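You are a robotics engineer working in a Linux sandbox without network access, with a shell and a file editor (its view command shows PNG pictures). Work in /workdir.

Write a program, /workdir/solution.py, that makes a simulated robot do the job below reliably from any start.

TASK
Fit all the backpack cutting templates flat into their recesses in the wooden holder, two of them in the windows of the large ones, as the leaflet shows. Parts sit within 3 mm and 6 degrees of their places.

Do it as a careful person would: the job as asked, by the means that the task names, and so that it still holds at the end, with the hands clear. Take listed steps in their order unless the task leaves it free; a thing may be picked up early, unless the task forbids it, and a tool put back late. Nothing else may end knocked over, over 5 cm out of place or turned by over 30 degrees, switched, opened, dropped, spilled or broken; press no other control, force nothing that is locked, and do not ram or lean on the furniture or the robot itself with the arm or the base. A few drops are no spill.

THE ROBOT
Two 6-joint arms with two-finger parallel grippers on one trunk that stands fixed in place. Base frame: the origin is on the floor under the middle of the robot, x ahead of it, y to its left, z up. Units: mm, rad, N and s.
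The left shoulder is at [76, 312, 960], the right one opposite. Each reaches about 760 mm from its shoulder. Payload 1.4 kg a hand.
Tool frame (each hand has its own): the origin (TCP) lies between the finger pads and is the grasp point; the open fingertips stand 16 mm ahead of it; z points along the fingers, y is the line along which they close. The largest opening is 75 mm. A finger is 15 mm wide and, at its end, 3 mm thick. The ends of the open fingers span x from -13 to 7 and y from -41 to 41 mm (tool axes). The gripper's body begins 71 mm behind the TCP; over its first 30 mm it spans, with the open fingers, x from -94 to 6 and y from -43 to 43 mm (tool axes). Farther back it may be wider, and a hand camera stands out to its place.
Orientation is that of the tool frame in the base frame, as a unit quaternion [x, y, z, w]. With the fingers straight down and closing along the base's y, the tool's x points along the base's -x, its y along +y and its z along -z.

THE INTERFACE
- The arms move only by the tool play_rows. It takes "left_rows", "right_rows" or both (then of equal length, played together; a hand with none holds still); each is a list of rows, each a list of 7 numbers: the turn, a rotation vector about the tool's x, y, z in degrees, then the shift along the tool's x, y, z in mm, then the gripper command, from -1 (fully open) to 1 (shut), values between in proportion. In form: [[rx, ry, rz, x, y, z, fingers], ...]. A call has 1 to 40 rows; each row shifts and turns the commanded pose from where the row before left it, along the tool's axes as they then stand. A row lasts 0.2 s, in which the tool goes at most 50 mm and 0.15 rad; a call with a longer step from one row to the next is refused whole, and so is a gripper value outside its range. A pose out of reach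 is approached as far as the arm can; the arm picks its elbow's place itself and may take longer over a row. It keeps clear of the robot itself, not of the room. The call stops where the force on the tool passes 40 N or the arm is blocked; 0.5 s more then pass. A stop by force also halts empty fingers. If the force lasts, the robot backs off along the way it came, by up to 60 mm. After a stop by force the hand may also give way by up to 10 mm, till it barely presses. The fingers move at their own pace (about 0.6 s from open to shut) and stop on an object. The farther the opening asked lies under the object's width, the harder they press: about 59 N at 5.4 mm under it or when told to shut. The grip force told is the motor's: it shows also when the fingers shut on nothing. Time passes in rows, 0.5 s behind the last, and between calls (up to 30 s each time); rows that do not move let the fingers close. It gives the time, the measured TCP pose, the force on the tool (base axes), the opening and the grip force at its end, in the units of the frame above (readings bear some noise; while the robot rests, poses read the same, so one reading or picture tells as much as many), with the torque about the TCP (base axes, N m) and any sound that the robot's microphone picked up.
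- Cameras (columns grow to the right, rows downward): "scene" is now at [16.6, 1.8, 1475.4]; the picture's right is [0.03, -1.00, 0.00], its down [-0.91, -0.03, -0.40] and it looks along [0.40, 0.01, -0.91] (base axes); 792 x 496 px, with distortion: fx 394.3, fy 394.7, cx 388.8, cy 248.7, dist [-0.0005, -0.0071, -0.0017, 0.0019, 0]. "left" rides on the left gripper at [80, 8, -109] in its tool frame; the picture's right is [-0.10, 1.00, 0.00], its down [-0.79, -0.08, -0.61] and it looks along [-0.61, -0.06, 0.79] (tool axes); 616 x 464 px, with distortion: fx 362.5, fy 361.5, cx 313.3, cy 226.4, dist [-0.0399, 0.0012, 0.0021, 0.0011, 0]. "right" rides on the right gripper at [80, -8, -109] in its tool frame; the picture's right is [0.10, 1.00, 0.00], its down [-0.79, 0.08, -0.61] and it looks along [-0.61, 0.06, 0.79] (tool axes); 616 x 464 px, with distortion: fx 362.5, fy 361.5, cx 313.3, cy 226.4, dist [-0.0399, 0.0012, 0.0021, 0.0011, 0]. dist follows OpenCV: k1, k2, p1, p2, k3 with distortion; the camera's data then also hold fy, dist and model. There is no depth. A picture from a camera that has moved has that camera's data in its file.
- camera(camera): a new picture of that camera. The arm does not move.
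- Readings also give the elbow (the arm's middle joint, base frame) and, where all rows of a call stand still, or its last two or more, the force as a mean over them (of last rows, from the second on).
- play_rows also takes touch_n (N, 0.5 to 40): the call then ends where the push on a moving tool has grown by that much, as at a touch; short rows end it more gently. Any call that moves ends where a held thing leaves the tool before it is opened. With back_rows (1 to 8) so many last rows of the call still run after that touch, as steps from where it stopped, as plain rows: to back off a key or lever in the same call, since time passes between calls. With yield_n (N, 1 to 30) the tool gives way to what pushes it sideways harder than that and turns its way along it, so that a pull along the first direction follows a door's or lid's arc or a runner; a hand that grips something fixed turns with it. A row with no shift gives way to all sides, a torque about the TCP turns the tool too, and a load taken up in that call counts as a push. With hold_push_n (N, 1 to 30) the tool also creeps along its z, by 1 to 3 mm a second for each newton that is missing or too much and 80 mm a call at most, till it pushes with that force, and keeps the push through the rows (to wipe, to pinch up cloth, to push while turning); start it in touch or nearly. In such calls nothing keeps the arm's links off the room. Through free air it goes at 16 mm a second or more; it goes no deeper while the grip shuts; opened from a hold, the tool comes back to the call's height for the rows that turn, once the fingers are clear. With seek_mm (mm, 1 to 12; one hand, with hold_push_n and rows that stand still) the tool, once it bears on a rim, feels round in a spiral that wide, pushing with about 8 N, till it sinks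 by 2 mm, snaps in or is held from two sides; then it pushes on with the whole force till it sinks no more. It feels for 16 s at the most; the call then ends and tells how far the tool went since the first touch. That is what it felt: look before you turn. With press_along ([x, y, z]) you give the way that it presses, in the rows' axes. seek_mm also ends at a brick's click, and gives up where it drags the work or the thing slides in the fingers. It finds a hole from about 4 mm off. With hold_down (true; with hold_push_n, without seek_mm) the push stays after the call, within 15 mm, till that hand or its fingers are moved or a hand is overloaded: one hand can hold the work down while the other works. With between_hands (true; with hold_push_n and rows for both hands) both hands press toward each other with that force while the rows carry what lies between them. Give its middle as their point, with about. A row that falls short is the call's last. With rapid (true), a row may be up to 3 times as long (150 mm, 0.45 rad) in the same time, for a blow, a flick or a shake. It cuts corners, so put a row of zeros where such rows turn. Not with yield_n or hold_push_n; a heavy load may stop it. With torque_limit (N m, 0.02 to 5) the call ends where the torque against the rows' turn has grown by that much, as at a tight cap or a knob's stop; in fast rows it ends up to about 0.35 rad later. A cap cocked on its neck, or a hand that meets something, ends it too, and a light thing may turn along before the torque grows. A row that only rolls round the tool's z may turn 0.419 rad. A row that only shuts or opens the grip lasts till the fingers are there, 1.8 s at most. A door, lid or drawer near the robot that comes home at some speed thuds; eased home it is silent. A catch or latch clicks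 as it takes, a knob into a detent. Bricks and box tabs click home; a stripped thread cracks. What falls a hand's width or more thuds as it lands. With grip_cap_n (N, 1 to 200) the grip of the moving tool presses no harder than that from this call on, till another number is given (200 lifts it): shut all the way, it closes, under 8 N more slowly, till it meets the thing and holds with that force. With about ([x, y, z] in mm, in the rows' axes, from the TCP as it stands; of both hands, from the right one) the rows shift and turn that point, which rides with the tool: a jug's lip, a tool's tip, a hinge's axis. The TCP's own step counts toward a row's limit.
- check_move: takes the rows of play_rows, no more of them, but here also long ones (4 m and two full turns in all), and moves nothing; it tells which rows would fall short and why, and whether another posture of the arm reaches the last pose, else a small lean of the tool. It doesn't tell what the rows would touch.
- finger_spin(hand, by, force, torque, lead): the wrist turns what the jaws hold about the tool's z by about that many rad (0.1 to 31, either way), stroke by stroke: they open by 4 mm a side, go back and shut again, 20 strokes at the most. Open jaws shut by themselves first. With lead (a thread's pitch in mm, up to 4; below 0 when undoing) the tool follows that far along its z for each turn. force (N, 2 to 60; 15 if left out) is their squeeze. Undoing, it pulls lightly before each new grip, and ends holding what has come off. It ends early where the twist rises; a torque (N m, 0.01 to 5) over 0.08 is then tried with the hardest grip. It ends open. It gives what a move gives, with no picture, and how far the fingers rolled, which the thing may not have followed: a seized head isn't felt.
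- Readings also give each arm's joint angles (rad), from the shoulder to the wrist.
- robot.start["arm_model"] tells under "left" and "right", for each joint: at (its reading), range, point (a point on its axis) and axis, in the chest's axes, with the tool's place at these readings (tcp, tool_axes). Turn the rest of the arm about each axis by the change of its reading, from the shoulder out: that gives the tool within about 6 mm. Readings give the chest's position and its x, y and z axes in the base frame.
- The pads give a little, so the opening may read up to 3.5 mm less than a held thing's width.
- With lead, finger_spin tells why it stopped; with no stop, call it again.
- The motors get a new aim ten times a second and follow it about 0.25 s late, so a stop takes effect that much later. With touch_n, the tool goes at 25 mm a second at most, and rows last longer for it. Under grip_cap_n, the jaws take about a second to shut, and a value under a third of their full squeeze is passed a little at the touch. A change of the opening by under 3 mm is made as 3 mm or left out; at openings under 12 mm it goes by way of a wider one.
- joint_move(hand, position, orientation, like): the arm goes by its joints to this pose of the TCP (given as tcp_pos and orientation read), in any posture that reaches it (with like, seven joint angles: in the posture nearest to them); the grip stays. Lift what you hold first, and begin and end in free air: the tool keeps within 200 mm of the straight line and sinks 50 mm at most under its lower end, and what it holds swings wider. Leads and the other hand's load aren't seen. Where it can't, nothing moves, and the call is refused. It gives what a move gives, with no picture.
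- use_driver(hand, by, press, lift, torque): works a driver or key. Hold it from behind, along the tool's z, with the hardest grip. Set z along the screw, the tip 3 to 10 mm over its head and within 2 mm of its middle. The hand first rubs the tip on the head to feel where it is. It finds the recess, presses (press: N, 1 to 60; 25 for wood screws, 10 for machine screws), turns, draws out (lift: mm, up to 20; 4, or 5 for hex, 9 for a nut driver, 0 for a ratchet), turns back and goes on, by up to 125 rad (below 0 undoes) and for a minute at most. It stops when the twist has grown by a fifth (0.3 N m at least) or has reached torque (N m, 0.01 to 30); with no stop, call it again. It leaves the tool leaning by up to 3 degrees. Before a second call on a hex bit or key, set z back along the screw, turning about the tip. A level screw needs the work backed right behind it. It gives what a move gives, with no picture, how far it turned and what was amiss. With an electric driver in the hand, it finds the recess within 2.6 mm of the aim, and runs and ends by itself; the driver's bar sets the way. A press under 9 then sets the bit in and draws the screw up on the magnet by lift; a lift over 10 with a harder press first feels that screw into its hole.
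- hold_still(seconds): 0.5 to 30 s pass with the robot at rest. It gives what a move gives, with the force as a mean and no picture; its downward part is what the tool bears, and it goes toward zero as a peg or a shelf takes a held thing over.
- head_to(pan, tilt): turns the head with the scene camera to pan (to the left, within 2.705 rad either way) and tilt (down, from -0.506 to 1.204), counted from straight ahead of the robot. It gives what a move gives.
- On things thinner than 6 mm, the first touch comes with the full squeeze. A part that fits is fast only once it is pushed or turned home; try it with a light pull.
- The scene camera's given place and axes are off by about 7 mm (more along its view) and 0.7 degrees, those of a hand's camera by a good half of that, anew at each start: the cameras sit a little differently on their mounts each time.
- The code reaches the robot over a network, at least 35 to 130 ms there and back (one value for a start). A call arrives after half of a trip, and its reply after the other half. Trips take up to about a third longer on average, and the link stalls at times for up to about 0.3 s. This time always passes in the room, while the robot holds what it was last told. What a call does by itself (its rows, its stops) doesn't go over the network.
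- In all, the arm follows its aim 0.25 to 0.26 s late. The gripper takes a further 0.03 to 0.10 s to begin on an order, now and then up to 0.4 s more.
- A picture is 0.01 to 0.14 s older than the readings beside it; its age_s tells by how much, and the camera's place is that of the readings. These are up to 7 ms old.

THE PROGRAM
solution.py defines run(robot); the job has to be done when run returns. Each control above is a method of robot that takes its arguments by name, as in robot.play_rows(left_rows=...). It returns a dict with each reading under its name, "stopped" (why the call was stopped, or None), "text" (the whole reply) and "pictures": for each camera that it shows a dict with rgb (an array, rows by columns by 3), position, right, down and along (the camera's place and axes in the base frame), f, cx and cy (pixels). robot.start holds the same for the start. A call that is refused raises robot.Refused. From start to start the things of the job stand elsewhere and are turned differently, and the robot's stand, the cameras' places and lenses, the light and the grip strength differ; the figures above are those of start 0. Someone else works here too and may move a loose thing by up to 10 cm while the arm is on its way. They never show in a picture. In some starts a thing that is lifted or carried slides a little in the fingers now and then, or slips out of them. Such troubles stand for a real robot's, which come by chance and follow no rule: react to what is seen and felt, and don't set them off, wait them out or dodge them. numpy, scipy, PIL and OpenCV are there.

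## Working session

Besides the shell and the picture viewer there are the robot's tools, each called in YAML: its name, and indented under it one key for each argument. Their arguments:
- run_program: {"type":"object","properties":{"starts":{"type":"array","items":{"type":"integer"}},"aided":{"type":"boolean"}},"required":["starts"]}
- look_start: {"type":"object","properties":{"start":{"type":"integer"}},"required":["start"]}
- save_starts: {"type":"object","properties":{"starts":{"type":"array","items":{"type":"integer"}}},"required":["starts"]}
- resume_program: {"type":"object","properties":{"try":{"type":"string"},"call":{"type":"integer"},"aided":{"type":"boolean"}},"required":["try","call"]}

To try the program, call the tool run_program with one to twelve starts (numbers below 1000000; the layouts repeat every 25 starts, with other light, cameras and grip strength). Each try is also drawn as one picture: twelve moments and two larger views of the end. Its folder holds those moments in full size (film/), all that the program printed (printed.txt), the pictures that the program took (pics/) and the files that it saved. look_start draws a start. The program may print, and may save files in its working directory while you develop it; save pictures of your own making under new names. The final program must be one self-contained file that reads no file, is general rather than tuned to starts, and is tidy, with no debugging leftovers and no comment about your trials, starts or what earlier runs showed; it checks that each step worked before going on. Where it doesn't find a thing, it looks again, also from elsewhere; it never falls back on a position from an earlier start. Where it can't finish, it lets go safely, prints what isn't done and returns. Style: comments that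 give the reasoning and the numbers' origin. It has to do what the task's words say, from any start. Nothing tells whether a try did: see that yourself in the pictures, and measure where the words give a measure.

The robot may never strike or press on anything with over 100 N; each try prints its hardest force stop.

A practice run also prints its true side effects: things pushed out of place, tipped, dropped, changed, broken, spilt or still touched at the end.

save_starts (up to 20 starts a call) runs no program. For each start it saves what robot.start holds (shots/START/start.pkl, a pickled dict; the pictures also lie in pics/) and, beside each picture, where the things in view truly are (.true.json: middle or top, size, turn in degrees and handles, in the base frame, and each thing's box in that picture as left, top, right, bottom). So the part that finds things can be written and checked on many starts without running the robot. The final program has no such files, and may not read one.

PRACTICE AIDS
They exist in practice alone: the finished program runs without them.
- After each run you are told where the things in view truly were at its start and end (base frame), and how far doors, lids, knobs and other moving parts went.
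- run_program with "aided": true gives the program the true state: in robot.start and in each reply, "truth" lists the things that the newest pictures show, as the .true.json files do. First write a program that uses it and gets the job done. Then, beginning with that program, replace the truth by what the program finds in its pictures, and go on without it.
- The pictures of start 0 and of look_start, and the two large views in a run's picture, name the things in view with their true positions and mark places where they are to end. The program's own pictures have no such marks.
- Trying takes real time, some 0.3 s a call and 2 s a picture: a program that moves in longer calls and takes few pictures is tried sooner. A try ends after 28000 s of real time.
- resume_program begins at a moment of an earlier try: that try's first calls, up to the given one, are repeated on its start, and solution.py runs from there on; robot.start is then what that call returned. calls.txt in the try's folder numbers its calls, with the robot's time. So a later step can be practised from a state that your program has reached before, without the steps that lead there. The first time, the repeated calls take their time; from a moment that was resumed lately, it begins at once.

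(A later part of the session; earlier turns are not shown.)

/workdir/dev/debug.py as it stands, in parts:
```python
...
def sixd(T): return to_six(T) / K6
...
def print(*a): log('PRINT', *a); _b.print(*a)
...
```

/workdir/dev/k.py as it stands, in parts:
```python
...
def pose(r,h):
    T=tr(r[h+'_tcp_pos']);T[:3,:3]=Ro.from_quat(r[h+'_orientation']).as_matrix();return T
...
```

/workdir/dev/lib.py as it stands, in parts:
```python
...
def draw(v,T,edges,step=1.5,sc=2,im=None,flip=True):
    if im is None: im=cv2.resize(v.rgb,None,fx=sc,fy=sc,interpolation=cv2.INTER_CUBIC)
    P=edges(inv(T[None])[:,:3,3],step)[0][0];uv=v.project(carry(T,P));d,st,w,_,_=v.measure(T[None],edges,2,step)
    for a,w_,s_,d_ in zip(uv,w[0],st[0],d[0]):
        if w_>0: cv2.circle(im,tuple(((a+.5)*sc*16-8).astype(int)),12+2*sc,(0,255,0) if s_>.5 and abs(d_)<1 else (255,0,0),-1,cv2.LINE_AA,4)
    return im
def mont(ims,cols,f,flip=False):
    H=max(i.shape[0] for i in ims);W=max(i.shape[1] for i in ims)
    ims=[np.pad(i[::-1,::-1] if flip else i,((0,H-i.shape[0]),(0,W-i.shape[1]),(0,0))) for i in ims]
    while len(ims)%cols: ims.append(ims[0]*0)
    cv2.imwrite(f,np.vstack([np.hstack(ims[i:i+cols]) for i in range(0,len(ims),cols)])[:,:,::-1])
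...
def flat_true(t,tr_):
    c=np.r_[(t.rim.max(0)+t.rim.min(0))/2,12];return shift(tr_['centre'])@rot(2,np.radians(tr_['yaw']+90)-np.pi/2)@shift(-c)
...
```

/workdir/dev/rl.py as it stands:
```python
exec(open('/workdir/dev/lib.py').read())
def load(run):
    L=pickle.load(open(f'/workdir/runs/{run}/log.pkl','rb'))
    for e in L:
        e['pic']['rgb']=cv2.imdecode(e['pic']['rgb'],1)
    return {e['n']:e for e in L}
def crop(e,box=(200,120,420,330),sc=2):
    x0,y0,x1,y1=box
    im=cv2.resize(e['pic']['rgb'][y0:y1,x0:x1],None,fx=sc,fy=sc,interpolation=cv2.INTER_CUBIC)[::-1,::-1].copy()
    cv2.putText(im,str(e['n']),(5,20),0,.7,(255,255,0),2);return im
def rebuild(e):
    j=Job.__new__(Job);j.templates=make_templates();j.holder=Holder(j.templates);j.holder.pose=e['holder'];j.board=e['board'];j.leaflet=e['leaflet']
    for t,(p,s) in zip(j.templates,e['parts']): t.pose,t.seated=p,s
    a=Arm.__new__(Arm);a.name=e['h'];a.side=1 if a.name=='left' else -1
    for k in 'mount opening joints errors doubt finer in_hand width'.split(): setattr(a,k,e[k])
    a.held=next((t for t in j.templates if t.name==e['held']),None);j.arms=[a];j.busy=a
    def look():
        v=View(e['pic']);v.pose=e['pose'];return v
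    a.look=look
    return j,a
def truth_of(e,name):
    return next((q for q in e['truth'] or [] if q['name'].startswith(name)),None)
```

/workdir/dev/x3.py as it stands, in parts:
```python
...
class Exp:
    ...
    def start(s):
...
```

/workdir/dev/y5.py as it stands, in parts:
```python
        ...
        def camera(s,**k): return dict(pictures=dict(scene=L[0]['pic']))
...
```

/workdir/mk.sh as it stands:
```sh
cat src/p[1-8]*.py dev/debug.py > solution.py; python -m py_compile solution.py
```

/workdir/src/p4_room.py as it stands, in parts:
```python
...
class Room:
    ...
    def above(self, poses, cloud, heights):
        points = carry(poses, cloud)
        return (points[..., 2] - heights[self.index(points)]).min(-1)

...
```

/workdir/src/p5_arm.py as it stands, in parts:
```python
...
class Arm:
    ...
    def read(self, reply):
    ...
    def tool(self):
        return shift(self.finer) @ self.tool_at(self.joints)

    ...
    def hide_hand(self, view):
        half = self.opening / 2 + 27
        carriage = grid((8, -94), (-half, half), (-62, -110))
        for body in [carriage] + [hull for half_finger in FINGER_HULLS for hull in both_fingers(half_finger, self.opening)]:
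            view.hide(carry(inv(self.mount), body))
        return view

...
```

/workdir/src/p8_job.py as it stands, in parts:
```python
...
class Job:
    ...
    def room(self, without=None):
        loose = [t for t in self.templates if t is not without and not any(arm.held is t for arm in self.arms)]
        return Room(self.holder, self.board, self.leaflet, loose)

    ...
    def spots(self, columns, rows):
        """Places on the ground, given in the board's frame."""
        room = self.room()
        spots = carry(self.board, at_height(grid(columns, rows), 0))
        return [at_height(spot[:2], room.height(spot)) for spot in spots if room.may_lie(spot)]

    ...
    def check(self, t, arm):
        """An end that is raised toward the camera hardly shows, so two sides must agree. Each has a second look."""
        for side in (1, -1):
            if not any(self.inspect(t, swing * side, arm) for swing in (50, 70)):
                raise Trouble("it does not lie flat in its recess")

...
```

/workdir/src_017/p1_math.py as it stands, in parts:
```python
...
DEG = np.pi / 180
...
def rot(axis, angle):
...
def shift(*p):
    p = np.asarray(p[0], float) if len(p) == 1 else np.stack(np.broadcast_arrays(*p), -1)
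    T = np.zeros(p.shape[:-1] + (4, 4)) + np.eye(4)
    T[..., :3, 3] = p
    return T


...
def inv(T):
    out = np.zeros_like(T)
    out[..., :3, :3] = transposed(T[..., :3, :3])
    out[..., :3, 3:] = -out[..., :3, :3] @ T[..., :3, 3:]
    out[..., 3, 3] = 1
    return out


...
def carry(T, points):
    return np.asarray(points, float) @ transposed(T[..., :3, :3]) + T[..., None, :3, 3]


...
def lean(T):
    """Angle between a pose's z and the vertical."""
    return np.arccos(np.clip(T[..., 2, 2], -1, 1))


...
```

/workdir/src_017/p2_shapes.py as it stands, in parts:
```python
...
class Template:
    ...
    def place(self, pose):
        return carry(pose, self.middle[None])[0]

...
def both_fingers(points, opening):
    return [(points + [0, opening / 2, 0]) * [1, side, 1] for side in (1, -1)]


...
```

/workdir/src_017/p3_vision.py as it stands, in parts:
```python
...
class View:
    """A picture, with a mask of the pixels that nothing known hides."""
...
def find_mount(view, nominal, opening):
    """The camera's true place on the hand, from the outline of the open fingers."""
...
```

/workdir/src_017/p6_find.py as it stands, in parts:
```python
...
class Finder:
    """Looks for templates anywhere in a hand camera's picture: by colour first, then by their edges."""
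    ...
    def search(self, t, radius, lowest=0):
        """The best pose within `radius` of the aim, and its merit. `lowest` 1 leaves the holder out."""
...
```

View /workdir/v/m1.png

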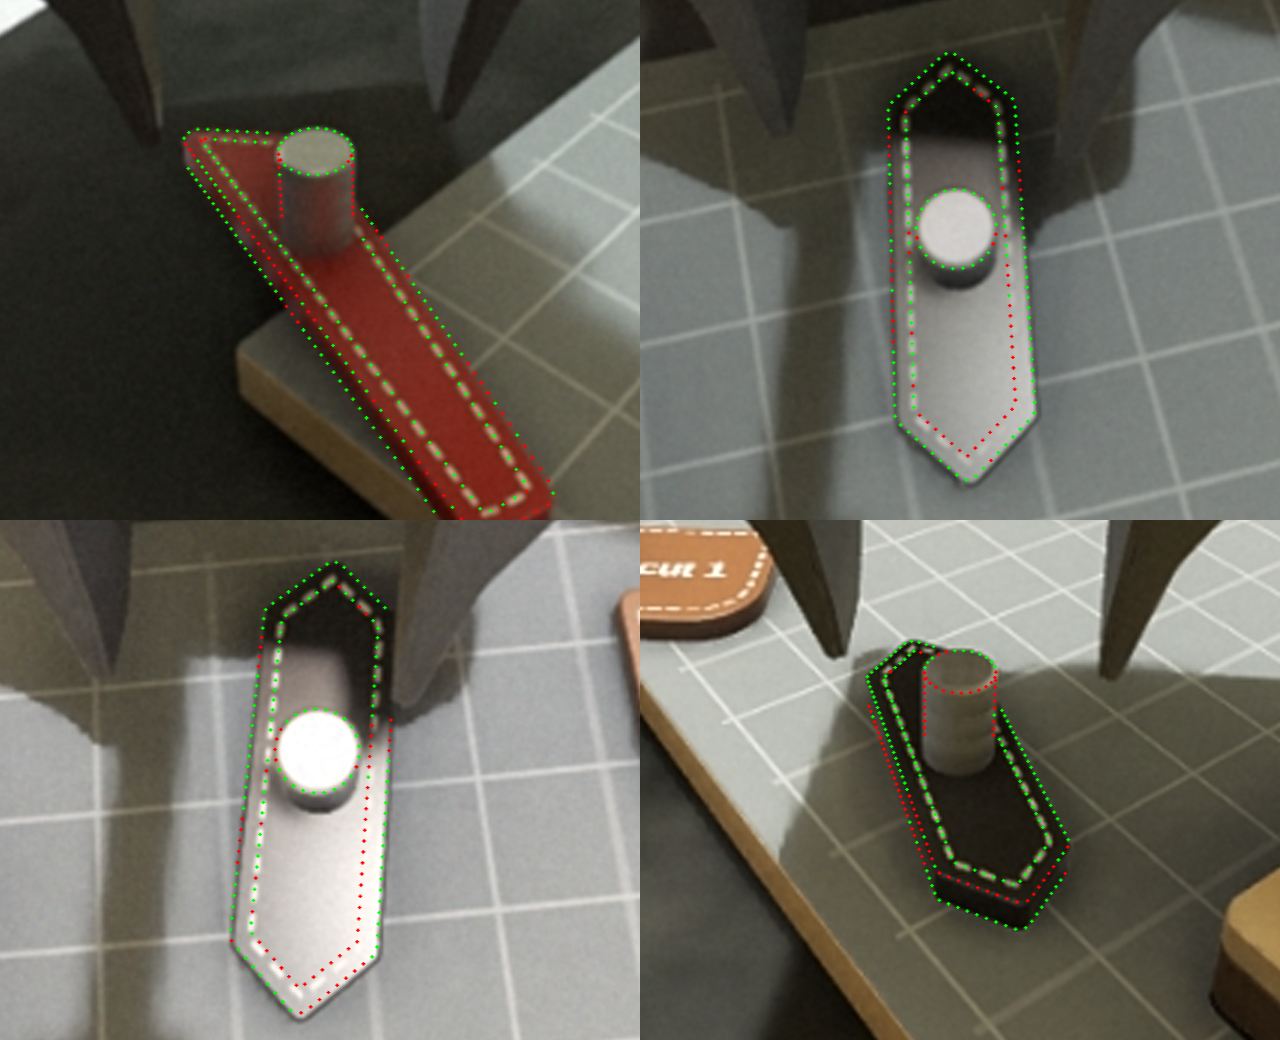

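```bash
cd /workdir && python - <<'E'
import re,numpy as np,collections,glob
np.set_printoptions(precision=1,suppress=True,linewidth=220)
D=collections.defaultdict(list)
for f in sorted(glob.glob('runs/01[78]*/out.txt')):
    cur=None;g=None
    for l in open(f):
        m=re.search(r'pick (.*) (left|right) ([\d.]+) pitch (-?\d+) ([\d.]+) (\d+)',l)
        if m: cur=m.groups();g=None
        m=re.search(r'again ([\d.-]+) \[(.*?)\]',l)
        if m: ag=[float(x) for x in m.group(2).split()]
        m=re.search(r'  grip \[(.*?)\] (.*)',l)
        if m: g=[float(x) for x in m.group(1).split()]
        m=re.search(r'held \[.*?\] \[(.*?)\]',l)
        if m and g and int(cur[5])<3:
            h=[float(x) for x in m.group(1).split()]
            D[(f.split('/')[1],cur[1])].append((h[2],g[2],cur[0],int(cur[3])));g=None
for k,v in D.items(): print(k,'held z',np.array([x[0] for x in v]),'miss z',np.array([x[1] for x in v]))
A=collections.defaultdict(list)
for v in D.values():
    for x in v: A[x[2]].append(x[:2])
for k,v in A.items(): v=np.array(v);print(k,len(v),v.mean(0),v.std(0),np.corrcoef(v.T)[0,1])
E
sed -n 380,396p runs/018_start56/calls.txt | cut -c1-400
```

```text
('017_start27', 'right') held z [ 0.5 -0.4  0.9 -0.   0.1 -0.5 -1.4] miss z [ 1.6 -0.7  0.5  0.9 -0.2 -0.6 -0.5]
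('017_start27', 'left') held z [-0.2  0.7  0.8  0.3 -0.2 -0.6 -7.6 -0.   0.4] miss z [ 0.1 -1.5 -0.7  1.4  1.  -0.6  1.1  1.6  3. ]
('017_start28', 'right') held z [ 0.7  0.7 -0.6 -0.1  0.3  1.7  0.3  1.2  0.8] miss z [ 1.8 -0.  -0.5  0.5  0.1  1.   0.9  2.6  1. ]
('017_start28', 'left') held z [ 1.4  1.  -0.5  0.4] miss z [0.7 1.4 0.6 0.2]
('017_start29', 'right') held z [-0.5  0.1  0.2 -1.2 -1.4 -1.5  0.2  1.8  0.4  0.2 -0.3 -0.2] miss z [ 0.3 -0.8  0.3 -0.9 -0.3  0.5 -1.1  0.8 -1.3  3.1  0.1  0.6]
('017_start29', 'left') held z [0.2 0.8 0.2] miss z [1.7 1.6 2.5]
('017_start30', 'right') held z [ 0.1  0.8  0.1 -0.3  0.8 -0.8  0.3] miss z [-1.2  0.8 -1.8 -0.3  0.7  1.8  0.5]
('017_start30', 'left') held z [-0.6  0.3  0.3  0.6  0.8  1.1] miss z [ 1.1 -1.1  0.2  1.8  0.6  0.6]
('017_start33', 'right') held z [ 1.  -0.8  1.7  0.4  0.7 -0.5  0.1  0.2  0.3] miss z [ 0.4  0.1  1.   0.6  1.2  0.5  0.8  0.5 -0.8]
('017_start33', 'left') held z [-0.5 -0.1  1.1  0.8] miss z [3.7 1.3 1.1 0.8]
('017_start34', 'right') held z [ 2.   0.8  0.2 -1.4  0.2  0.8 -0.1  0.5  0.6  0.1] miss z [0.5 0.2 0.5 1.3 1.2 1.  0.4 1.1 0.2 1.3]
('017_start34', 'left') held z [ 0.7  0.7  0.3 -1.   0.5] miss z [ 0.3  0.3  1.3 -0.2  0.4]
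('017_start37', 'right') held z [ 0.4  0.2  0.3 -0.1  1.1 -0.5 -0.5  0. ] miss z [-0.7 -1.3 -0.6 -1.4  0.1 -0.1  1.  -0.5]
('017_start37', 'left') held z [ 1.8 -0.6  1.  -0.3 -1.  -0.4] miss z [ 1.1  0.8  0.3  0.9  1.5 -0.5]
('017_start38', 'right') held z [ 0.3  1.1  0.6  1.  -0.6] miss z [ 0.4  0.7  1.  -0.1 -0.6]
('017_start38', 'left') held z [-0.4  0.4 -0.4 -1.   1.1  1.  -0.4  0.3 -0.1] miss z [-1.1 -0.4  0.7  1.3  1.7  0.7  1.1  1.3  0.6]
('017_start39', 'right') held z [ 0.2  1.1 -0.5  0.7  0.1  1.  -0.2  0.1] miss z [ 1.4  1.   0.8  0.9  0.6  0.7 -1.6  0.9]
('017_start39', 'left') held z [-0.1  0.3 -0.   0.6  0.5  0.6  1.4] miss z [-0.9  0.6  0.3  1.8 -0.8  0.7  0.2]
('017_start45', 'right') held z [-0.3 -0.5 -0.1  1.3  0.4 -0.4] miss z [ 2.   1.2  1.3  1.3 -0.1  0.8]
('017_start45', 'left') held z [-0.1 -0.2  0.  -0.5  0.5] miss z [ 0.8 -1.3 -0.4  3.4  0.6]
('017_start46', 'right') held z [-0.4  0.7 -0.1  0.2 -1.4] miss z [ 0.1 -0.7 -0.6 -1.8 -0.3]
('017_start46', 'left') held z [-0.1  0.9 -1.1 -0.3  0.1  2.3  0.2] miss z [-1.3  0.5 -1.2  0.6 -0.8  0.5 -0.3]
('017_start47', 'right') held z [ 0.6 -0.8  0.8  0.9 -0.3  0.4  0. ] miss z [ 0.4  0.4  1.6 -0.4 -0.1  0.4 -1.2]
('017_start47', 'left') held z [-0.2  1.4  0.3  0.7] miss z [ 0.5 -0.1  0.6  0.8]
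('018_start50', 'right') held z [-0.3  0.3 -1.2 -0.3  1.1 -0.3] miss z [ 0.2 -0.9 -0.2  1.7  0.4  0.4]
('018_start50', 'left') held z [-1.2 -2.   0.6  0.7 -0.1] miss z [ 0.3 -0.5 -0.5  1.2  0.1]
('018_start51', 'right') held z [ 1.8  0.8 -0.2  0.6] miss z [0.9 0.2 0.8 0.8]
('018_start51', 'left') held z [ 1.4  1.1 -0.3  0.8  0.4  0.4  0.8] miss z [-0.1  1.6  1.5  0.3  1.7  1.7  2.5]
('018_start52', 'right') held z [ 0.9 -0.1  0.9  0.4 -0.1] miss z [ 1.3 -1.   0.6  1.8  1.4]
('018_start52', 'left') held z [-0.2  0.8  0.7 -0.8 -0.2 -0.2  0.7 -0.  -0.1] miss z [ 1.   0.2 -0.1 -0.3 -0.4  0.6  0.5  0.9  0.8]
('018_start54', 'right') held z [-0.8  0.5  0.2  0.1 -0.2  0.7 -0.3  0.4  0.9] miss z [ 2.8  0.9  0.8  1.7 -2.4  0.3 -0.3  1.   4.9]
('018_start54', 'left') held z [-0.   0.6  0.4] miss z [ 0.2 -1.2  0.4]
('018_start56', 'right') held z [ 0.3  0.5  0.8 -0.7 -0.3  0.5  0.3  0.5] miss z [ 0.2  0.2 -0.8 -0.2  0.3  0.2  2.4 -0.3]
('018_start56', 'left') held z [-1.4  1.3  1.  -0.2] miss z [0.5 1.  0.8 1.1]
('018_start57', 'right') held z [ 0.5  0.6 -0.7  0.2  1.5  1.4  0.1] miss z [-0.3  1.3 -0.4  0.5  0.6  0.3 -1.1]
('018_start57', 'left') held z [ 0.1 -0.8  0.   0.7  0.6] miss z [ 1.3  1.2  1.  -0.1  0.6]
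('018_start60', 'right') held z [ 0.8  0.1 -0.2  0.8  0.3 -0.1  0.4  0.5] miss z [ 0.6 -0.2 -0.1  0.3 -0.9  0.8  0.4 -0.1]
('018_start60', 'left') held z [-0.9 -0.6  0.6  0.3] miss z [-0.2 -0.6 -0.8  0.1]
('018_start61', 'right') held z [ 0.1 -0.3  0.3 -0.3  0.7  0.4 -0.2  0.9 -0.2] miss z [ 1.4  0.4 -0.8 -1.4 -0.8 -0.7  1.2  0.5 -0.9]
('018_start61', 'left') held z [0.3 0.  0.7 0.3] miss z [ 0.1  0.7  0.1 -0.3]
('018_start63', 'right') held z [ 0.2  0.7  0.7  0.7 -0.9] miss z [1.3 1.6 0.2 0.2 0.1]
('018_start63', 'left') held z [ 1.   0.5  0.5  0.8  0.1  0.2  1.  -0.2  0.5  0.1] miss z [ 1.6 -0.6 -0.2  1.  -1.2  0.6 -0.2 -0.8  1.1 -1.8]
('018_start64', 'right') held z [ 0.6  1.4 -0.3  1.4  0.5 -0.1 -0.1  0.2] miss z [ 0.9  0.3  0.5  1.  -0.6  1.1  0.4  0.4]
('018_start64', 'left') held z [ 1.9  0.9 -0.1  0.  -0.1  0.7  1.6] miss z [ 0.8  0.9 -0.3  1.   1.1  2.5  0.9]
('018_start65', 'right') held z [ 1.9  1.4 -0.2  0.4 -0.1 -0.7  0.5 -0.3] miss z [ 1.2  0.1 -1.4 -0.4  1.5  0.1  0.4  0.5]
('018_start65', 'left') held z [-0.5  1.1 -0. ] miss z [ 1.3  0.5 -0.9]
('018_start66', 'right') held z [-1.1  0.9  0.1 -1.6 -0.3 -0.  -0. ] miss z [ 1.3  0.3 -0.1  0.8  1.5  1.8  1. ]
('018_start66', 'left') held z [-0.3  0.8  1.   0.1  0.2] miss z [0.2 0.8 1.5 1.1 1.7]
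front panel 25 [0.4 0.8] [0.8 0.9] -0.13146869167763856
lash patch 26 [0.4 0.1] [0.6 0.8] 0.20621415066868581
front pocket 24 [-0.2  0.1] [0.7 0.9] 0.27742693851336975
left gusset 38 [0.2 0.3] [0.7 1. ] 0.16167859496157772
right gusset 42 [0.3 0.5] [0.7 0.8] 0.24926166843415826
right strap 20 [-0.   0.6] [0.7 0.7] 0.16254818280462008
back panel 37 [0.2 0.4] [0.7 0.9] 0.0023587895579002685
left strap 25 [0.4 0.4] [0.6 1. ] -0.15489771852161333
handle 30 [0.2 0.9] [0.6 1.3] 0.41478194986276384
side pocket 19 [-0.1  0.3] [1.8 0.8] -0.1917493027522926
bag floor 26 [0.4 0.6] [0.5 1. ] 0.21511396941817515
380 910.4 s play_rows
381 912.7 s play_rows
382 912.7 s camera
383 917.4 s play_rows
384 917.4 s camera
385 925.7 s play_rows
386 925.8 s camera
387 932.4 s play_rows
388 934.1 s play_rows
389 935.5 s play_rows
390 936.9 s play_rows
391 938.0 s play_rows
392 939.4 s play_rows
393 940.1 s play_rows
394 941.1 s play_rows
395 943.4 s play_rows
396 948.6 s play_rows
```

```bash
cd /workdir && cat > solution.py <<'E'
import pickle
def run(robot):
    print(robot.start['text'])
    out=[]
    for h in ('left','right'):
        r=robot.camera(camera=h); out.append(r)
    print(r['text']); print([t for t in r.get('truth',[]) if 'handle' in t['name'] or 'strap' in t['name']])
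    pickle.dump(out,open('now.pkl','wb'))
E
```

```text
(no output)
```

resume_program:
  try: "018_start56"
  call: 390
  aided: true

```text
start 56: the program ran to its end; ended at 937 s after 2 calls; force stops 0; side effects: none; picture: runs/022_start56/film.png
truly, at the start (base frame, mm): back panel template middle [514.0, 92.0, 780.0], turned 90.0 degrees; front panel template middle [514.0, -372.0, 780.0], turned -96.0 degrees; left gusset template middle [519.0, -458.0, 780.0], turned 90.0 degrees; right gusset template middle [517.0, 178.0, 780.0], turned -85.0 degrees; left strap template middle [570.0, 240.0, 780.0], turned -107.0 degrees; right strap template middle [537.0, -549.0, 777.0], turned 165.0 degrees; bag floor template middle [365.0, 199.0, 780.0], turned -147.0 degrees; side pocket template middle [377.0, -367.0, 780.0], turned 145.0 degrees; handle template middle [406.0, 105.0, 780.0], turned -10.0 degrees; front pocket template middle [400.0, -440.0, 780.0], turned 180.0 degrees; lash patch template middle [426.0, -576.0, 760.0], turned 175.0 degrees; template holder middle [482.0, -140.0, 777.0], turned -90.0 degrees; grey project board middle [468.0, -140.0, 759.0], turned -90.0 degrees; leaflet middle [681.0, -175.0, 883.0], turned -90.0 degrees
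truly, at the end (base frame, mm): back panel template middle [508.0, -93.0, 792.0], turned -90.0 degrees; front panel template middle [507.0, -188.0, 792.0], turned -90.0 degrees; left gusset template middle [507.0, -26.0, 792.0], turned -90.0 degrees; right gusset template middle [506.0, -255.0, 792.0], turned -90.0 degrees; left strap template middle [507.0, 14.0, 792.0], turned -90.0 degrees; right strap template middle [506.0, -294.0, 792.0], turned -90.0 degrees; bag floor template middle [365.0, 199.0, 780.0], turned -147.0 degrees; side pocket template middle [377.0, -367.0, 780.0], turned 145.0 degrees; handle template middle [406.0, 105.0, 780.0], turned -10.0 degrees; front pocket template middle [488.0, -188.0, 792.0], turned -89.0 degrees; lash patch template middle [529.0, -93.0, 792.0], turned 0.0 degrees; grey project board middle [468.0, -140.0, 759.0], turned -90.0 degrees; template holder middle [482.0, -140.0, 777.0], turned -90.0 degrees; narrow cloth offcut middle [765.0, 121.0, 751.0], its own corners [[695.0, 175.0, 751.0], [749.0, 72.0, 752.0], [832.0, 101.0, 750.0], [834.0, 155.0, 762.0]], 100% lying open; leaflet middle [681.0, -175.0, 883.0], turned -90.0 degrees; small card sheet middle [807.0, 295.0, 750.0], its own corners [[675.0, 420.0, 750.0], [734.0, 129.0, 750.0], [940.0, 171.0, 751.0], [881.0, 462.0, 750.0]], 100% lying open
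time_s: 936.9
left_tcp_pos: [229.5, 500.2, 985.2]
left_orientation: [0.001, 1.0, 0.0, 0.004]
left_ft_force: [0.3, -0.1, 0.5]
left_torque: [0.0, 0.01, 0.01]
left_width: 75.0
left_gripper_force: 0.1
left_joint angles: [-0.756, 0.072, 0.0, 1.73, 1.333, 1.566, -0.757]
left_elbow: [88.1, 326.9, 1223.0]
right_tcp_pos: [411.3, 99.2, 797.1]
right_orientation: [0.977, -0.158, 0.129, 0.056]
right_ft_force: [0.4, 0.1, -0.2]
right_torque: [-0.02, 0.05, 0.02]
right_width: 27.8
right_gripper_force: 0.1
right_joint angles: [1.014, 1.199, 0.0, 0.759, 1.189, 1.852, -1.806]
right_elbow: [201.2, -74.0, 1056.0]
right joints allow a turn about the tool's z of: [0.349, -0.175]
chest position: [-0.0, 0.0, 960.0]
chest axes: [[1.0, 0.0, 0.0], [0.0, 1.0, 0.0], [0.0, 0.0, 1.0]]
head pan, tilt: [0.002, 1.0]
taken
[{'name': 'left strap template', 'centre': [507.0, 14.0, 792.0], 'size': [22.0, 97.0, 24.0], 'yaw': -90.0, 'tilt': 0, 'foot_top_z': [780.0, 804.0]}, {'name': 'right strap template', 'centre': [506.0, -294.0, 792.0], 'size': [22.0, 97.0, 24.0], 'yaw': -90.0, 'tilt': 0, 'foot_top_z': [780.0, 804.0]}, {'name': 'handle template', 'centre': [406.0, 105.0, 780.0], 'size': [70.0, 22.0, 24.0], 'yaw': -10.0, 'tilt': 0, 'foot_top_z': [768.0, 792.0]}]
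```

```bash
cd /workdir && ls runs/022_start56 runs/022_start56/pics | head -20; python - <<'E'
import pickle,cv2,numpy as np
o=pickle.load(open('/workdir/runs/022_start56/now.pkl','rb'))
im=o[1]['pictures']['right']['rgb']
a=cv2.resize(im[100:400,160:480],None,fx=3,fy=3,interpolation=cv2.INTER_CUBIC)[::-1,::-1]
cv2.imwrite('/workdir/v/m2.png',a[:,:,::-1])
E
```

```text
runs/022_start56:
calls.txt
film
film.png
now.pkl
pics
printed.txt
solution.py

runs/022_start56/pics:
435_left.json
435_left.png
436_right.json
436_right.png
```

View /workdir/v/m2.png

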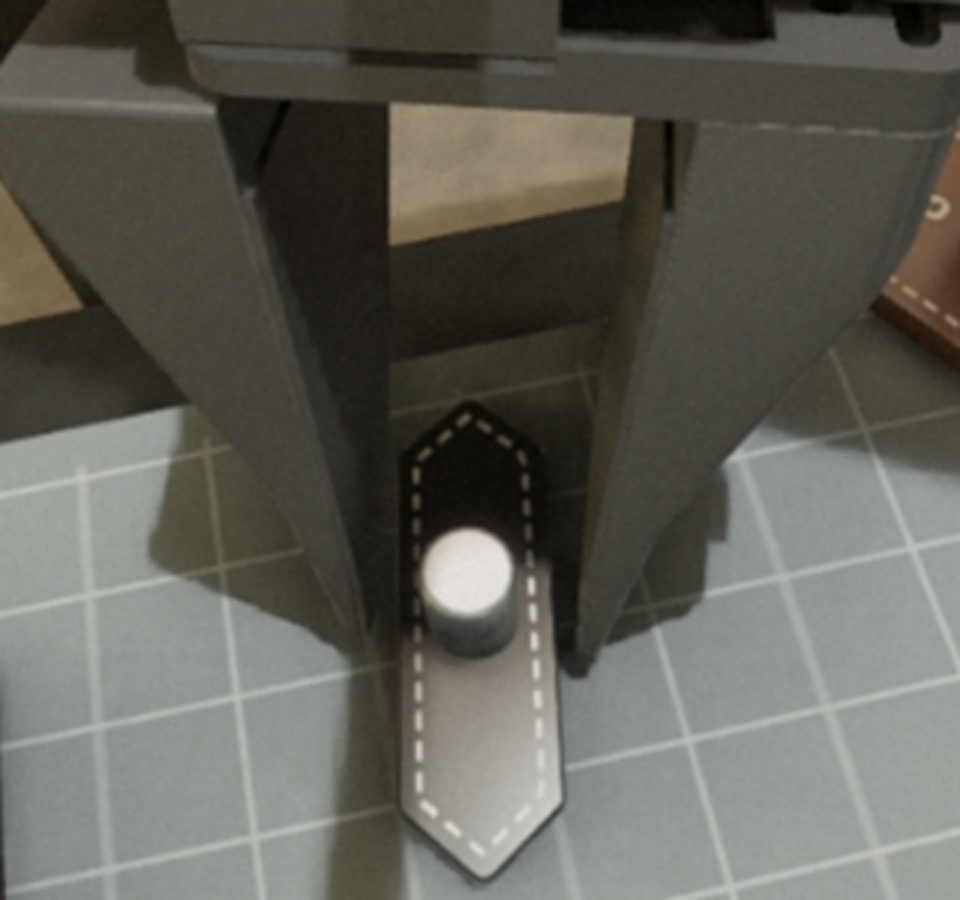

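```bash
cd /workdir && export OMP_NUM_THREADS=1 OPENBLAS_NUM_THREADS=1 && cat > dev/m2.py <<'E'
exec(open('/workdir/dev/rl.py').read())
L=load('018_start56');e=L[104];j,a=rebuild(e);t=[t for t in j.templates if t.name=='handle'][0]
q=truth_of(L[103],'template holder');c=q['centre']
W=shift(c[0],c[1],786)@rot(2,q['yaw']*DEG)@inv(e['holder'])
true=inv(W)@flat_true(t,truth_of(e,'handle'))
v=a.hide_hand(a.look());f=Finder(v,j.room(t),t.place(t.pose));pose,m=f.check(t,t.pose)
print('again pose',pose[:3,3],'true',true[:3,3],'board',j.board[2,3],'tool',a.tool[:3,3])
r=pickle.load(open('/workdir/runs/022_start56/now.pkl','rb'))[1]
a.read(r);v=View(r['pictures']['right']);v.pose=a.tool@a.mount;a.hide_hand(v)
print('tool',a.tool[:3,3],'tips',carry(a.tool,np.concatenate(both_fingers(np.array([(7,0,16.5),(-4.2,0,16.5)]),a.opening))))
f=Finder(v,j.room(t),t.place(t.pose));p2,m=f.check(t,pose);print(p2[:3,3],m)
p3,m=f.search(t,100);print(p3[:3,3],m,lean(p3)/DEG)
print('tips in template',carry(inv(p2)@a.tool,np.concatenate(both_fingers(np.array([(7,0,16.5),(-4.2,0,16.5)]),a.opening))))
print('tool axes',a.tool[:3,:3])
m2,s=find_mount(View(r['pictures']['right']),a.mount,a.opening);print(sixd(inv(a.mount)@m2),s)
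E
python dev/m2.py
```

```text
again pose [414.5  113.88 773.01] true [413.3  110.01 770.53] board 770.658495023158 tool [397.   114.95 832.29]Traceback (most recent call last):
  File "/workdir/dev/m2.py", line 9, in <module>
    a.read(r);v=View(r['pictures']['right']);v.pose=a.tool@a.mount;a.hide_hand(v)
    ~~~~~~^^^
  File "/workdir/src/p5_arm.py", line 38, in read
    self.joints = np.delete(reply[self.name + "_joint angles"], 2)
                            ~~~~~^^^^^^^^^^^^^^^^^^^^^^^^^^^^^
KeyError: 'right_joint angles'
```

```bash
cd /workdir && export OMP_NUM_THREADS=1 OPENBLAS_NUM_THREADS=1 && sed -i "s/^a.read(r);/a.read({'right_joint angles':[1.014, 1.199, 0.0, 0.759, 1.189, 1.852, -1.806],'right_tcp_pos':np.array([411.3, 99.2, 797.1]),'right_width':27.8,'right_ft_force':[0,0,0]});/" dev/m2.py && python dev/m2.py
```

```text
again pose [414.5  113.88 773.01] true [413.3  110.01 770.53] board 770.658495023158 tool [397.   114.95 832.29]
tool [410.91 115.39 801.55] tips [[417.12  98.69 787.51]
 [406.83 102.01 784.6 ]
 [425.69 125.14 787.37]
 [415.39 128.45 784.46]]
[415.2  113.16 773.71] 0.5918197563066042
[415.23 113.19 773.93] 0.5870256259838839 0.19602063141949622
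tips in template [[ -4.64  13.89  13.75]
 [  6.1   12.57  10.86]
 [ -8.06 -13.7   13.69]
 [  2.68 -15.02  10.8 ]]
tool axes [[ 0.92 -0.31  0.25]
 [-0.3  -0.95 -0.08]
 [ 0.26  0.01 -0.97]]
[-0.16  0.33 -0.44 -0.01 -0.02 -0.05] 0.440335635257192
```

```bash
cd /workdir && cat > solution.py <<'E'
import pickle
def run(robot):
    def show(r): print(r['time_s'],r['right_tcp_pos'],r['right_width'],r['right_gripper_force'],r['right_ft_force'],r['right_joint angles'])
    show(robot.start)
    r=robot.play_rows(right_rows=[[0,0,0,0,0,0,1]],grip_cap_n=25); show(r); print(r['text'][-300:])
    r=robot.camera(camera='right'); print([t for t in r.get('truth',[]) if 'handle' in t['name']])
    pickle.dump(r,open('now.pkl','wb'))
E
```

```text
(no output)
```

resume_program:
  try: "018_start56"
  call: 390
  aided: true

```text
start 56: the program ran to its end; ended at 938 s after 2 calls; force stops 0; side effects: tp handle is still touched; picture: runs/023_start56/film.png
truly, at the start (base frame, mm): back panel template middle [514.0, 92.0, 780.0], turned 90.0 degrees; front panel template middle [514.0, -372.0, 780.0], turned -96.0 degrees; left gusset template middle [519.0, -458.0, 780.0], turned 90.0 degrees; right gusset template middle [517.0, 178.0, 780.0], turned -85.0 degrees; left strap template middle [570.0, 240.0, 780.0], turned -107.0 degrees; right strap template middle [537.0, -549.0, 777.0], turned 165.0 degrees; bag floor template middle [365.0, 199.0, 780.0], turned -147.0 degrees; side pocket template middle [377.0, -367.0, 780.0], turned 145.0 degrees; handle template middle [406.0, 105.0, 780.0], turned -10.0 degrees; front pocket template middle [400.0, -440.0, 780.0], turned 180.0 degrees; lash patch template middle [426.0, -576.0, 760.0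], turned 175.0 degrees; template holder middle [482.0, -140.0, 777.0], turned -90.0 degrees; grey project board middle [468.0, -140.0, 759.0], turned -90.0 degrees; leaflet middle [681.0, -175.0, 883.0], turned -90.0 degrees
truly, at the end (base frame, mm): back panel template middle [508.0, -93.0, 792.0], turned -90.0 degrees; front panel template middle [508.0, -188.0, 792.0], turned -90.0 degrees; left gusset template middle [507.0, -26.0, 792.0], turned -90.0 degrees; right gusset template middle [506.0, -255.0, 792.0], turned -90.0 degrees; left strap template middle [507.0, 14.0, 792.0], turned -89.0 degrees; right strap template middle [506.0, -294.0, 792.0], turned -90.0 degrees; bag floor template middle [365.0, 199.0, 780.0], turned -147.0 degrees; side pocket template middle [377.0, -367.0, 780.0], turned 145.0 degrees; handle template middle [400.0, 107.0, 780.0], turned -18.0 degrees; front pocket template middle [488.0, -188.0, 792.0], turned -89.0 degrees; lash patch template middle [529.0, -93.0, 792.0], turned 0.0 degrees; grey project board middle [468.0, -140.0, 759.0], turned -90.0 degrees; template holder middle [482.0, -140.0, 777.0], turned -90.0 degrees; narrow cloth offcut middle [765.0, 121.0, 751.0], its own corners [[695.0, 175.0, 751.0], [749.0, 72.0, 752.0], [832.0, 101.0, 750.0], [834.0, 155.0, 762.0]], 100% lying open; leaflet middle [681.0, -175.0, 883.0], turned -90.0 degrees; small card sheet middle [807.0, 295.0, 750.0], its own corners [[675.0, 420.0, 750.0], [734.0, 129.0, 750.0], [940.0, 171.0, 751.0], [881.0, 462.0, 750.0]], 100% lying open
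936.9 [411.3, 99.2, 797.1] 27.8 0.1 [0.4, 0.1, -0.2] [1.014, 1.199, 0.0, 0.759, 1.189, 1.852, -1.806]
938.0 [411.1, 99.4, 796.4] 20.9 21.2 [-0.5, -0.1, 0.8] [1.014, 1.196, 0.0, 0.768, 1.18, 1.852, -1.806]
1.2
right_joint angles: [1.014, 1.196, 0.0, 0.768, 1.18, 1.852, -1.806]
right_elbow: [199.9, -73.9, 1057.2]
right joints allow a turn about the tool's z of: [0.349, -0.175]
chest position: [-0.0, 0.0, 960.0]
chest axes: [[1.0, 0.0, 0.0], [0.0, 1.0, 0.0], [0.0, 0.0, 1.0]]
head pan, tilt: [0.002, 1.0]
[{'name': 'handle template', 'centre': [400.0, 107.0, 780.0], 'size': [70.0, 22.0, 24.0], 'yaw': -18.0, 'tilt': 0, 'foot_top_z': [768.0, 792.0]}]
```

```bash
cd /workdir && python - <<'E'
import pickle,cv2,numpy as np
o=pickle.load(open('/workdir/runs/022_start56/now.pkl','rb'))[1]
p=pickle.load(open('/workdir/runs/023_start56/now.pkl','rb'))
A=[cv2.resize(r['pictures']['right']['rgb'][80:300,250:400],None,fx=4,fy=4,interpolation=cv2.INTER_CUBIC)[::-1,::-1] for r in (o,p)]
a=np.hstack(A);a=(255*(a/255.)**.6).astype('u1')
cv2.imwrite('/workdir/v/m2.png',a[:,:,::-1])
E
```

```text
(no output)
```

View /workdir/v/m2.png

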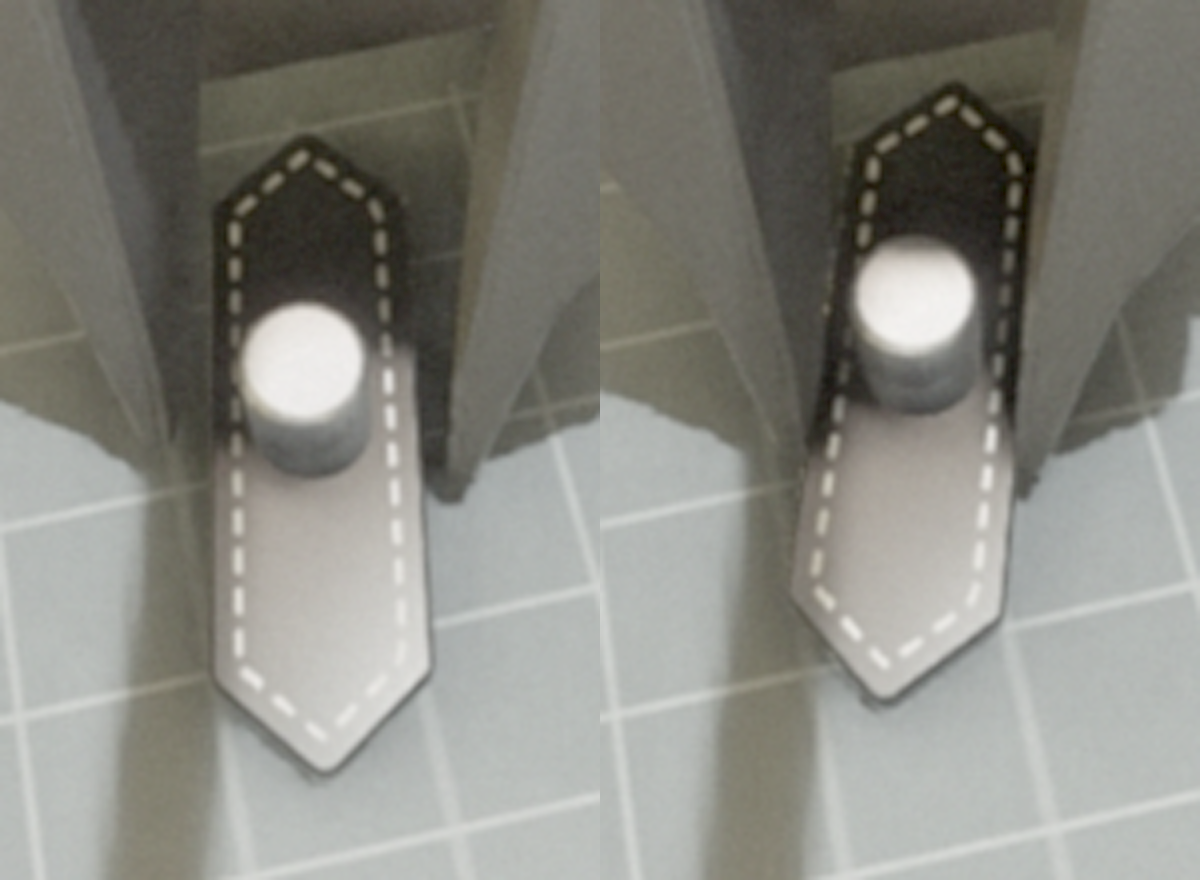

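```bash
cd /workdir && sh mk.sh; grep -E " p(8[5-9]|9[0-2])\]" runs/018_start56/out.txt | grep -vE "poise|holder|read" | cut -c1-220; export OMP_NUM_THREADS=1 OPENBLAS_NUM_THREADS=1; cat dev/c1.py; python dev/c1.py 018_start56 86,87,88,89,90,91 "(150,80,470,380)" 1.4
```

```text
[298 768s p85]   again 0.68 [ 4.7   1.52  0.49  0.1  -0.2   0.24] 0.68 [ 4.77  1.58  0.48  0.13 -0.72  0.26]
[303 777s p85]   MOVED play_rows left strap template [570. 240. 780.] -107.0 0 -> [572. 242. 780.] -126.0 0
[304 778s p85]   grip [-3.2   0.18 -0.85 -0.19 -0.25  0.21] 17.7
[307 782s p85] PRINT left strap: the fingers missed it
[307 782s p85] pick left strap left 2.2 pitch 23 12.0 0
[309 784s p86]   again 0.05 [-11.     0.68   0.74  -0.03  -0.    -3.29] 0.37 [ -4.29  -0.61 -11.99  -0.24  -0.48 -19.44]
[309 784s p86] PRINT left strap: it lies otherwise than thought
[311 788s p87]   study left strap 0.55 (array([593.71, 240.81, 762.67]), 15)
[313 793s p88]   study left strap 0.65 (array([592.65, 249.29, 759.55]), 8)
[313 793s p88]   agree 0.65 0.51 8 12
[313 793s p88] pick left strap left 2.8 pitch 23 12.0 10
[315 799s p89]   again 0.44 [ 0.29  0.3   1.59  1.31  0.1  -0.65] 0.49 [-2.03 17.49 -2.65  9.62 -2.19 -5.3 ]
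[317 804s p89]   MOVED play_rows left strap template [572. 242. 780.] -126.0 0 -> [600. 233. 774.] -92.0 16
[320 808s p89]   MOVED play_rows left strap template [600. 233. 774.] -92.0 16 -> [618. 236. 771.] -88.0 16
[321 810s p89]   grip [0.44 0.35 1.35 0.04 0.31 0.18] 14.5
[321 810s p89]   aside [11.19 -0.1   0.  ]
[324 813s p90]   held [0.02, 0.08] [ 0.09 -0.09 -0.19 -0.08 -0.08 -0.22] 14.5
[327 817s p90]   MOVED play_rows left strap template [628. 236. 771.] -89.0 15 -> [630. 235. 762.] -83.0 0
[328 820s p90] PRINT left strap: it does not sit in the fingers as planned
[330 822s p91]   study left strap 0.78 (array([647.94, 242.46, 752.35]), 0)
[330 822s p91] pick left strap left 3.3 pitch 30 12.0 0
[332 825s p92]   again 0.49 [ 1.2  -0.09  0.24 -0.09  0.3   0.17] 0.51 [ 1.16 -0.08  0.24 -0.12  0.8   0.17]
[337 834s p92]   grip [ 0.96 -0.12  0.85 -0.05  0.32  0.07] 11.5
[337 834s p92]   aside [ 4.59 -0.04  0.  ]
exec(open('/workdir/dev/rl.py').read())
L=load(sys.argv[1]); ns=[int(a) for a in sys.argv[2].split(',')]
box=eval(sys.argv[3]) if len(sys.argv)>3 else (220,110,420,290)
sc=float(sys.argv[4]) if len(sys.argv)>4 else 2.4
mont([crop(L[n],box,sc) for n in ns],3,'/workdir/v/c1.png')
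```

View /workdir/v/c1.png

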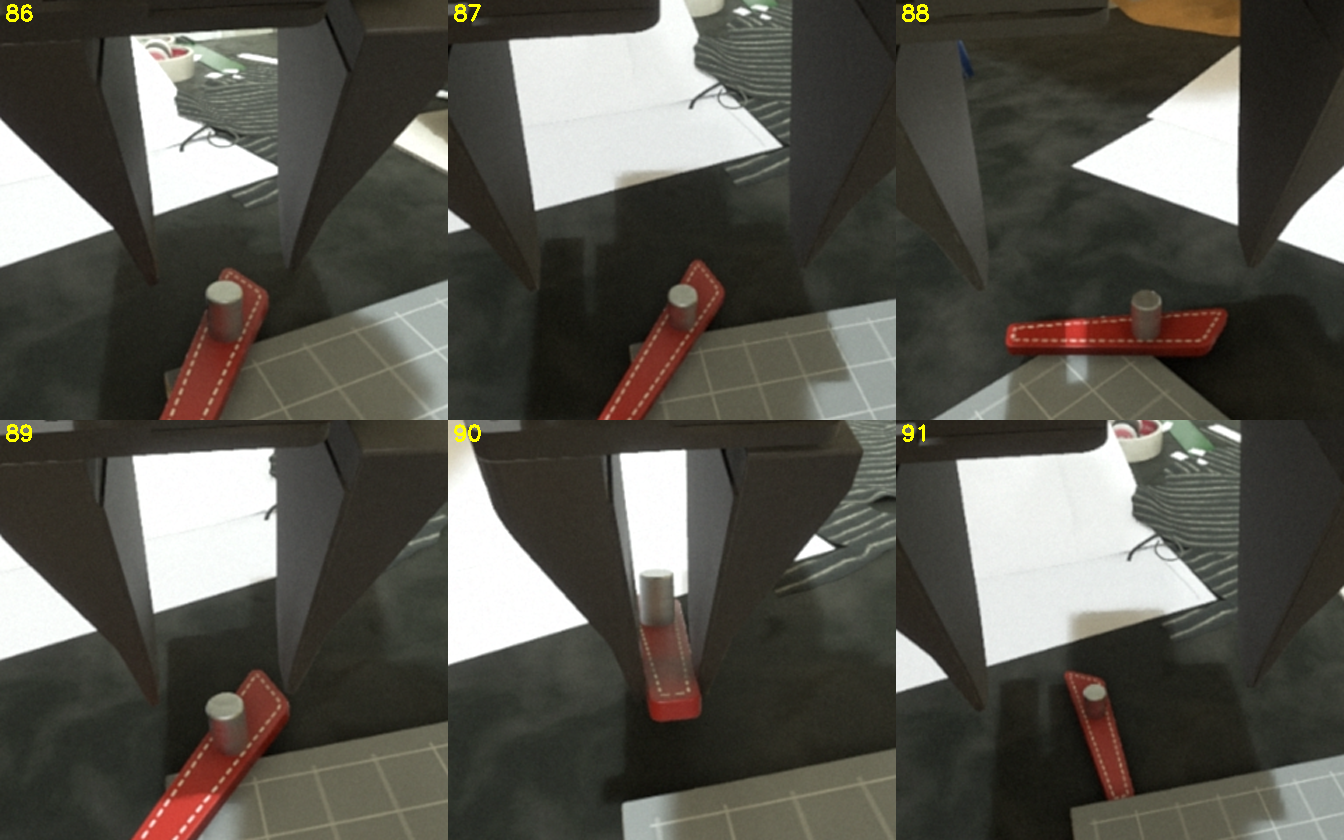

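```bash
cd /workdir && export OMP_NUM_THREADS=1 OPENBLAS_NUM_THREADS=1 && cat > dev/m3.py <<'E'
exec(open('/workdir/dev/rl.py').read())
L=load('018_start56');ims=[]
q=truth_of(L[84],'template holder');c=q['centre']
W=shift(c[0],c[1],786)@rot(2,q['yaw']*DEG)@inv(L[84]['holder'])
for p in (86,87,88,89):
    e=L[p];j,a=rebuild(e);t=[t for t in j.templates if t.name=='left strap'][0]
    true=inv(W)@flat_true(t,truth_of(e,'left strap'))
    v=a.hide_hand(a.look());room=j.room(t);f=Finder(v,room,t.place(true));pose,m=f.check(t,true)
    print(p,'check true',round(m,2),sixd(inv(true)@pose),'gap',room.above(pose[None],t.points[t.hull.vertices],room.ground),'board',sixd(inv(shift(468,-140,768)@rot(2,-np.pi/2))@W@j.board))
    tint=f.tint(t);print('  spots',f.spots(t,tint))
    for k in range(3):
        p2,m2=f.search(t,100);print('  search',round(m2,2),sixd(inv(true)@p2))
    ims.append(draw(v,inv(v.pose)@pose,t.edges,sc=2)[160:760,300:940])
mont(ims,2,'/workdir/v/m1.png',True)
E
python dev/m3.py
```

```text
86 check true 0.22 [ 1.78 -0.61 -1.18  0.01  0.23 -0.43] gap [16.65] board [-0.27 -3.02  0.13  0.    0.   -0.17]
  spots [array([564.66, 258.53, 776.66]), array([1078.05,  502.85,  758.66])]
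  search 0.38 [ 0.76 -2.57 -4.13 13.3  -2.6  -5.25]
  search 0.36 [ -0.12  -0.42  -5.68 -11.48   4.37   3.26]
  search 0.38 [ 0.75 -2.52 -4.17 13.35 -2.66 -5.26]
87 check true 0.23 [ 0.58 -2.1  -0.48  0.03  0.2  -0.24] gap [17.34] board [-0.27 -3.02  0.13  0.    0.   -0.17]
  spots [array([569.18, 256.14, 776.66])]
  search 0.55 [-2.99  2.57 -7.8   5.59 14.08 -1.26]
  search 0.51 [-3.27  1.44 -7.16 13.47 19.2  -2.34]
  search 0.51 [-2.77  2.44 -6.22  7.05 17.35 -1.4 ]
88 check true 0.23 [ 1.28 -0.67 -0.6   0.03 -0.1  -0.72] gap [17.23] board [-0.27 -3.02  0.13  0.    0.   -0.17]
  spots [array([597.23, 251.26, 758.66])]
  search 0.64 [ -8.63  -3.39 -10.41  -7.68   2.46   6.77]
  search 0.65 [ -9.26  -3.29 -11.03  -7.34   2.58   6.46]
  search 0.65 [ -9.25  -3.29 -11.02  -7.31   2.57   6.44]
89 check true 0.21 [-0.57 -2.15 -0.65 -0.02  0.01 -0.24] gap [17.21] board [-0.27 -3.02  0.13  0.    0.   -0.17]
  spots [array([571.77, 253.52, 776.66])]
  search 0.49 [-11.97   7.83 -17.36   0.53  22.4    0.15]
  search 0.5 [ -9.85  13.01 -16.56   0.23   0.06  -0.42]
  search 0.47 [ -9.02   9.78 -11.96  -2.56  24.54   1.18]
```

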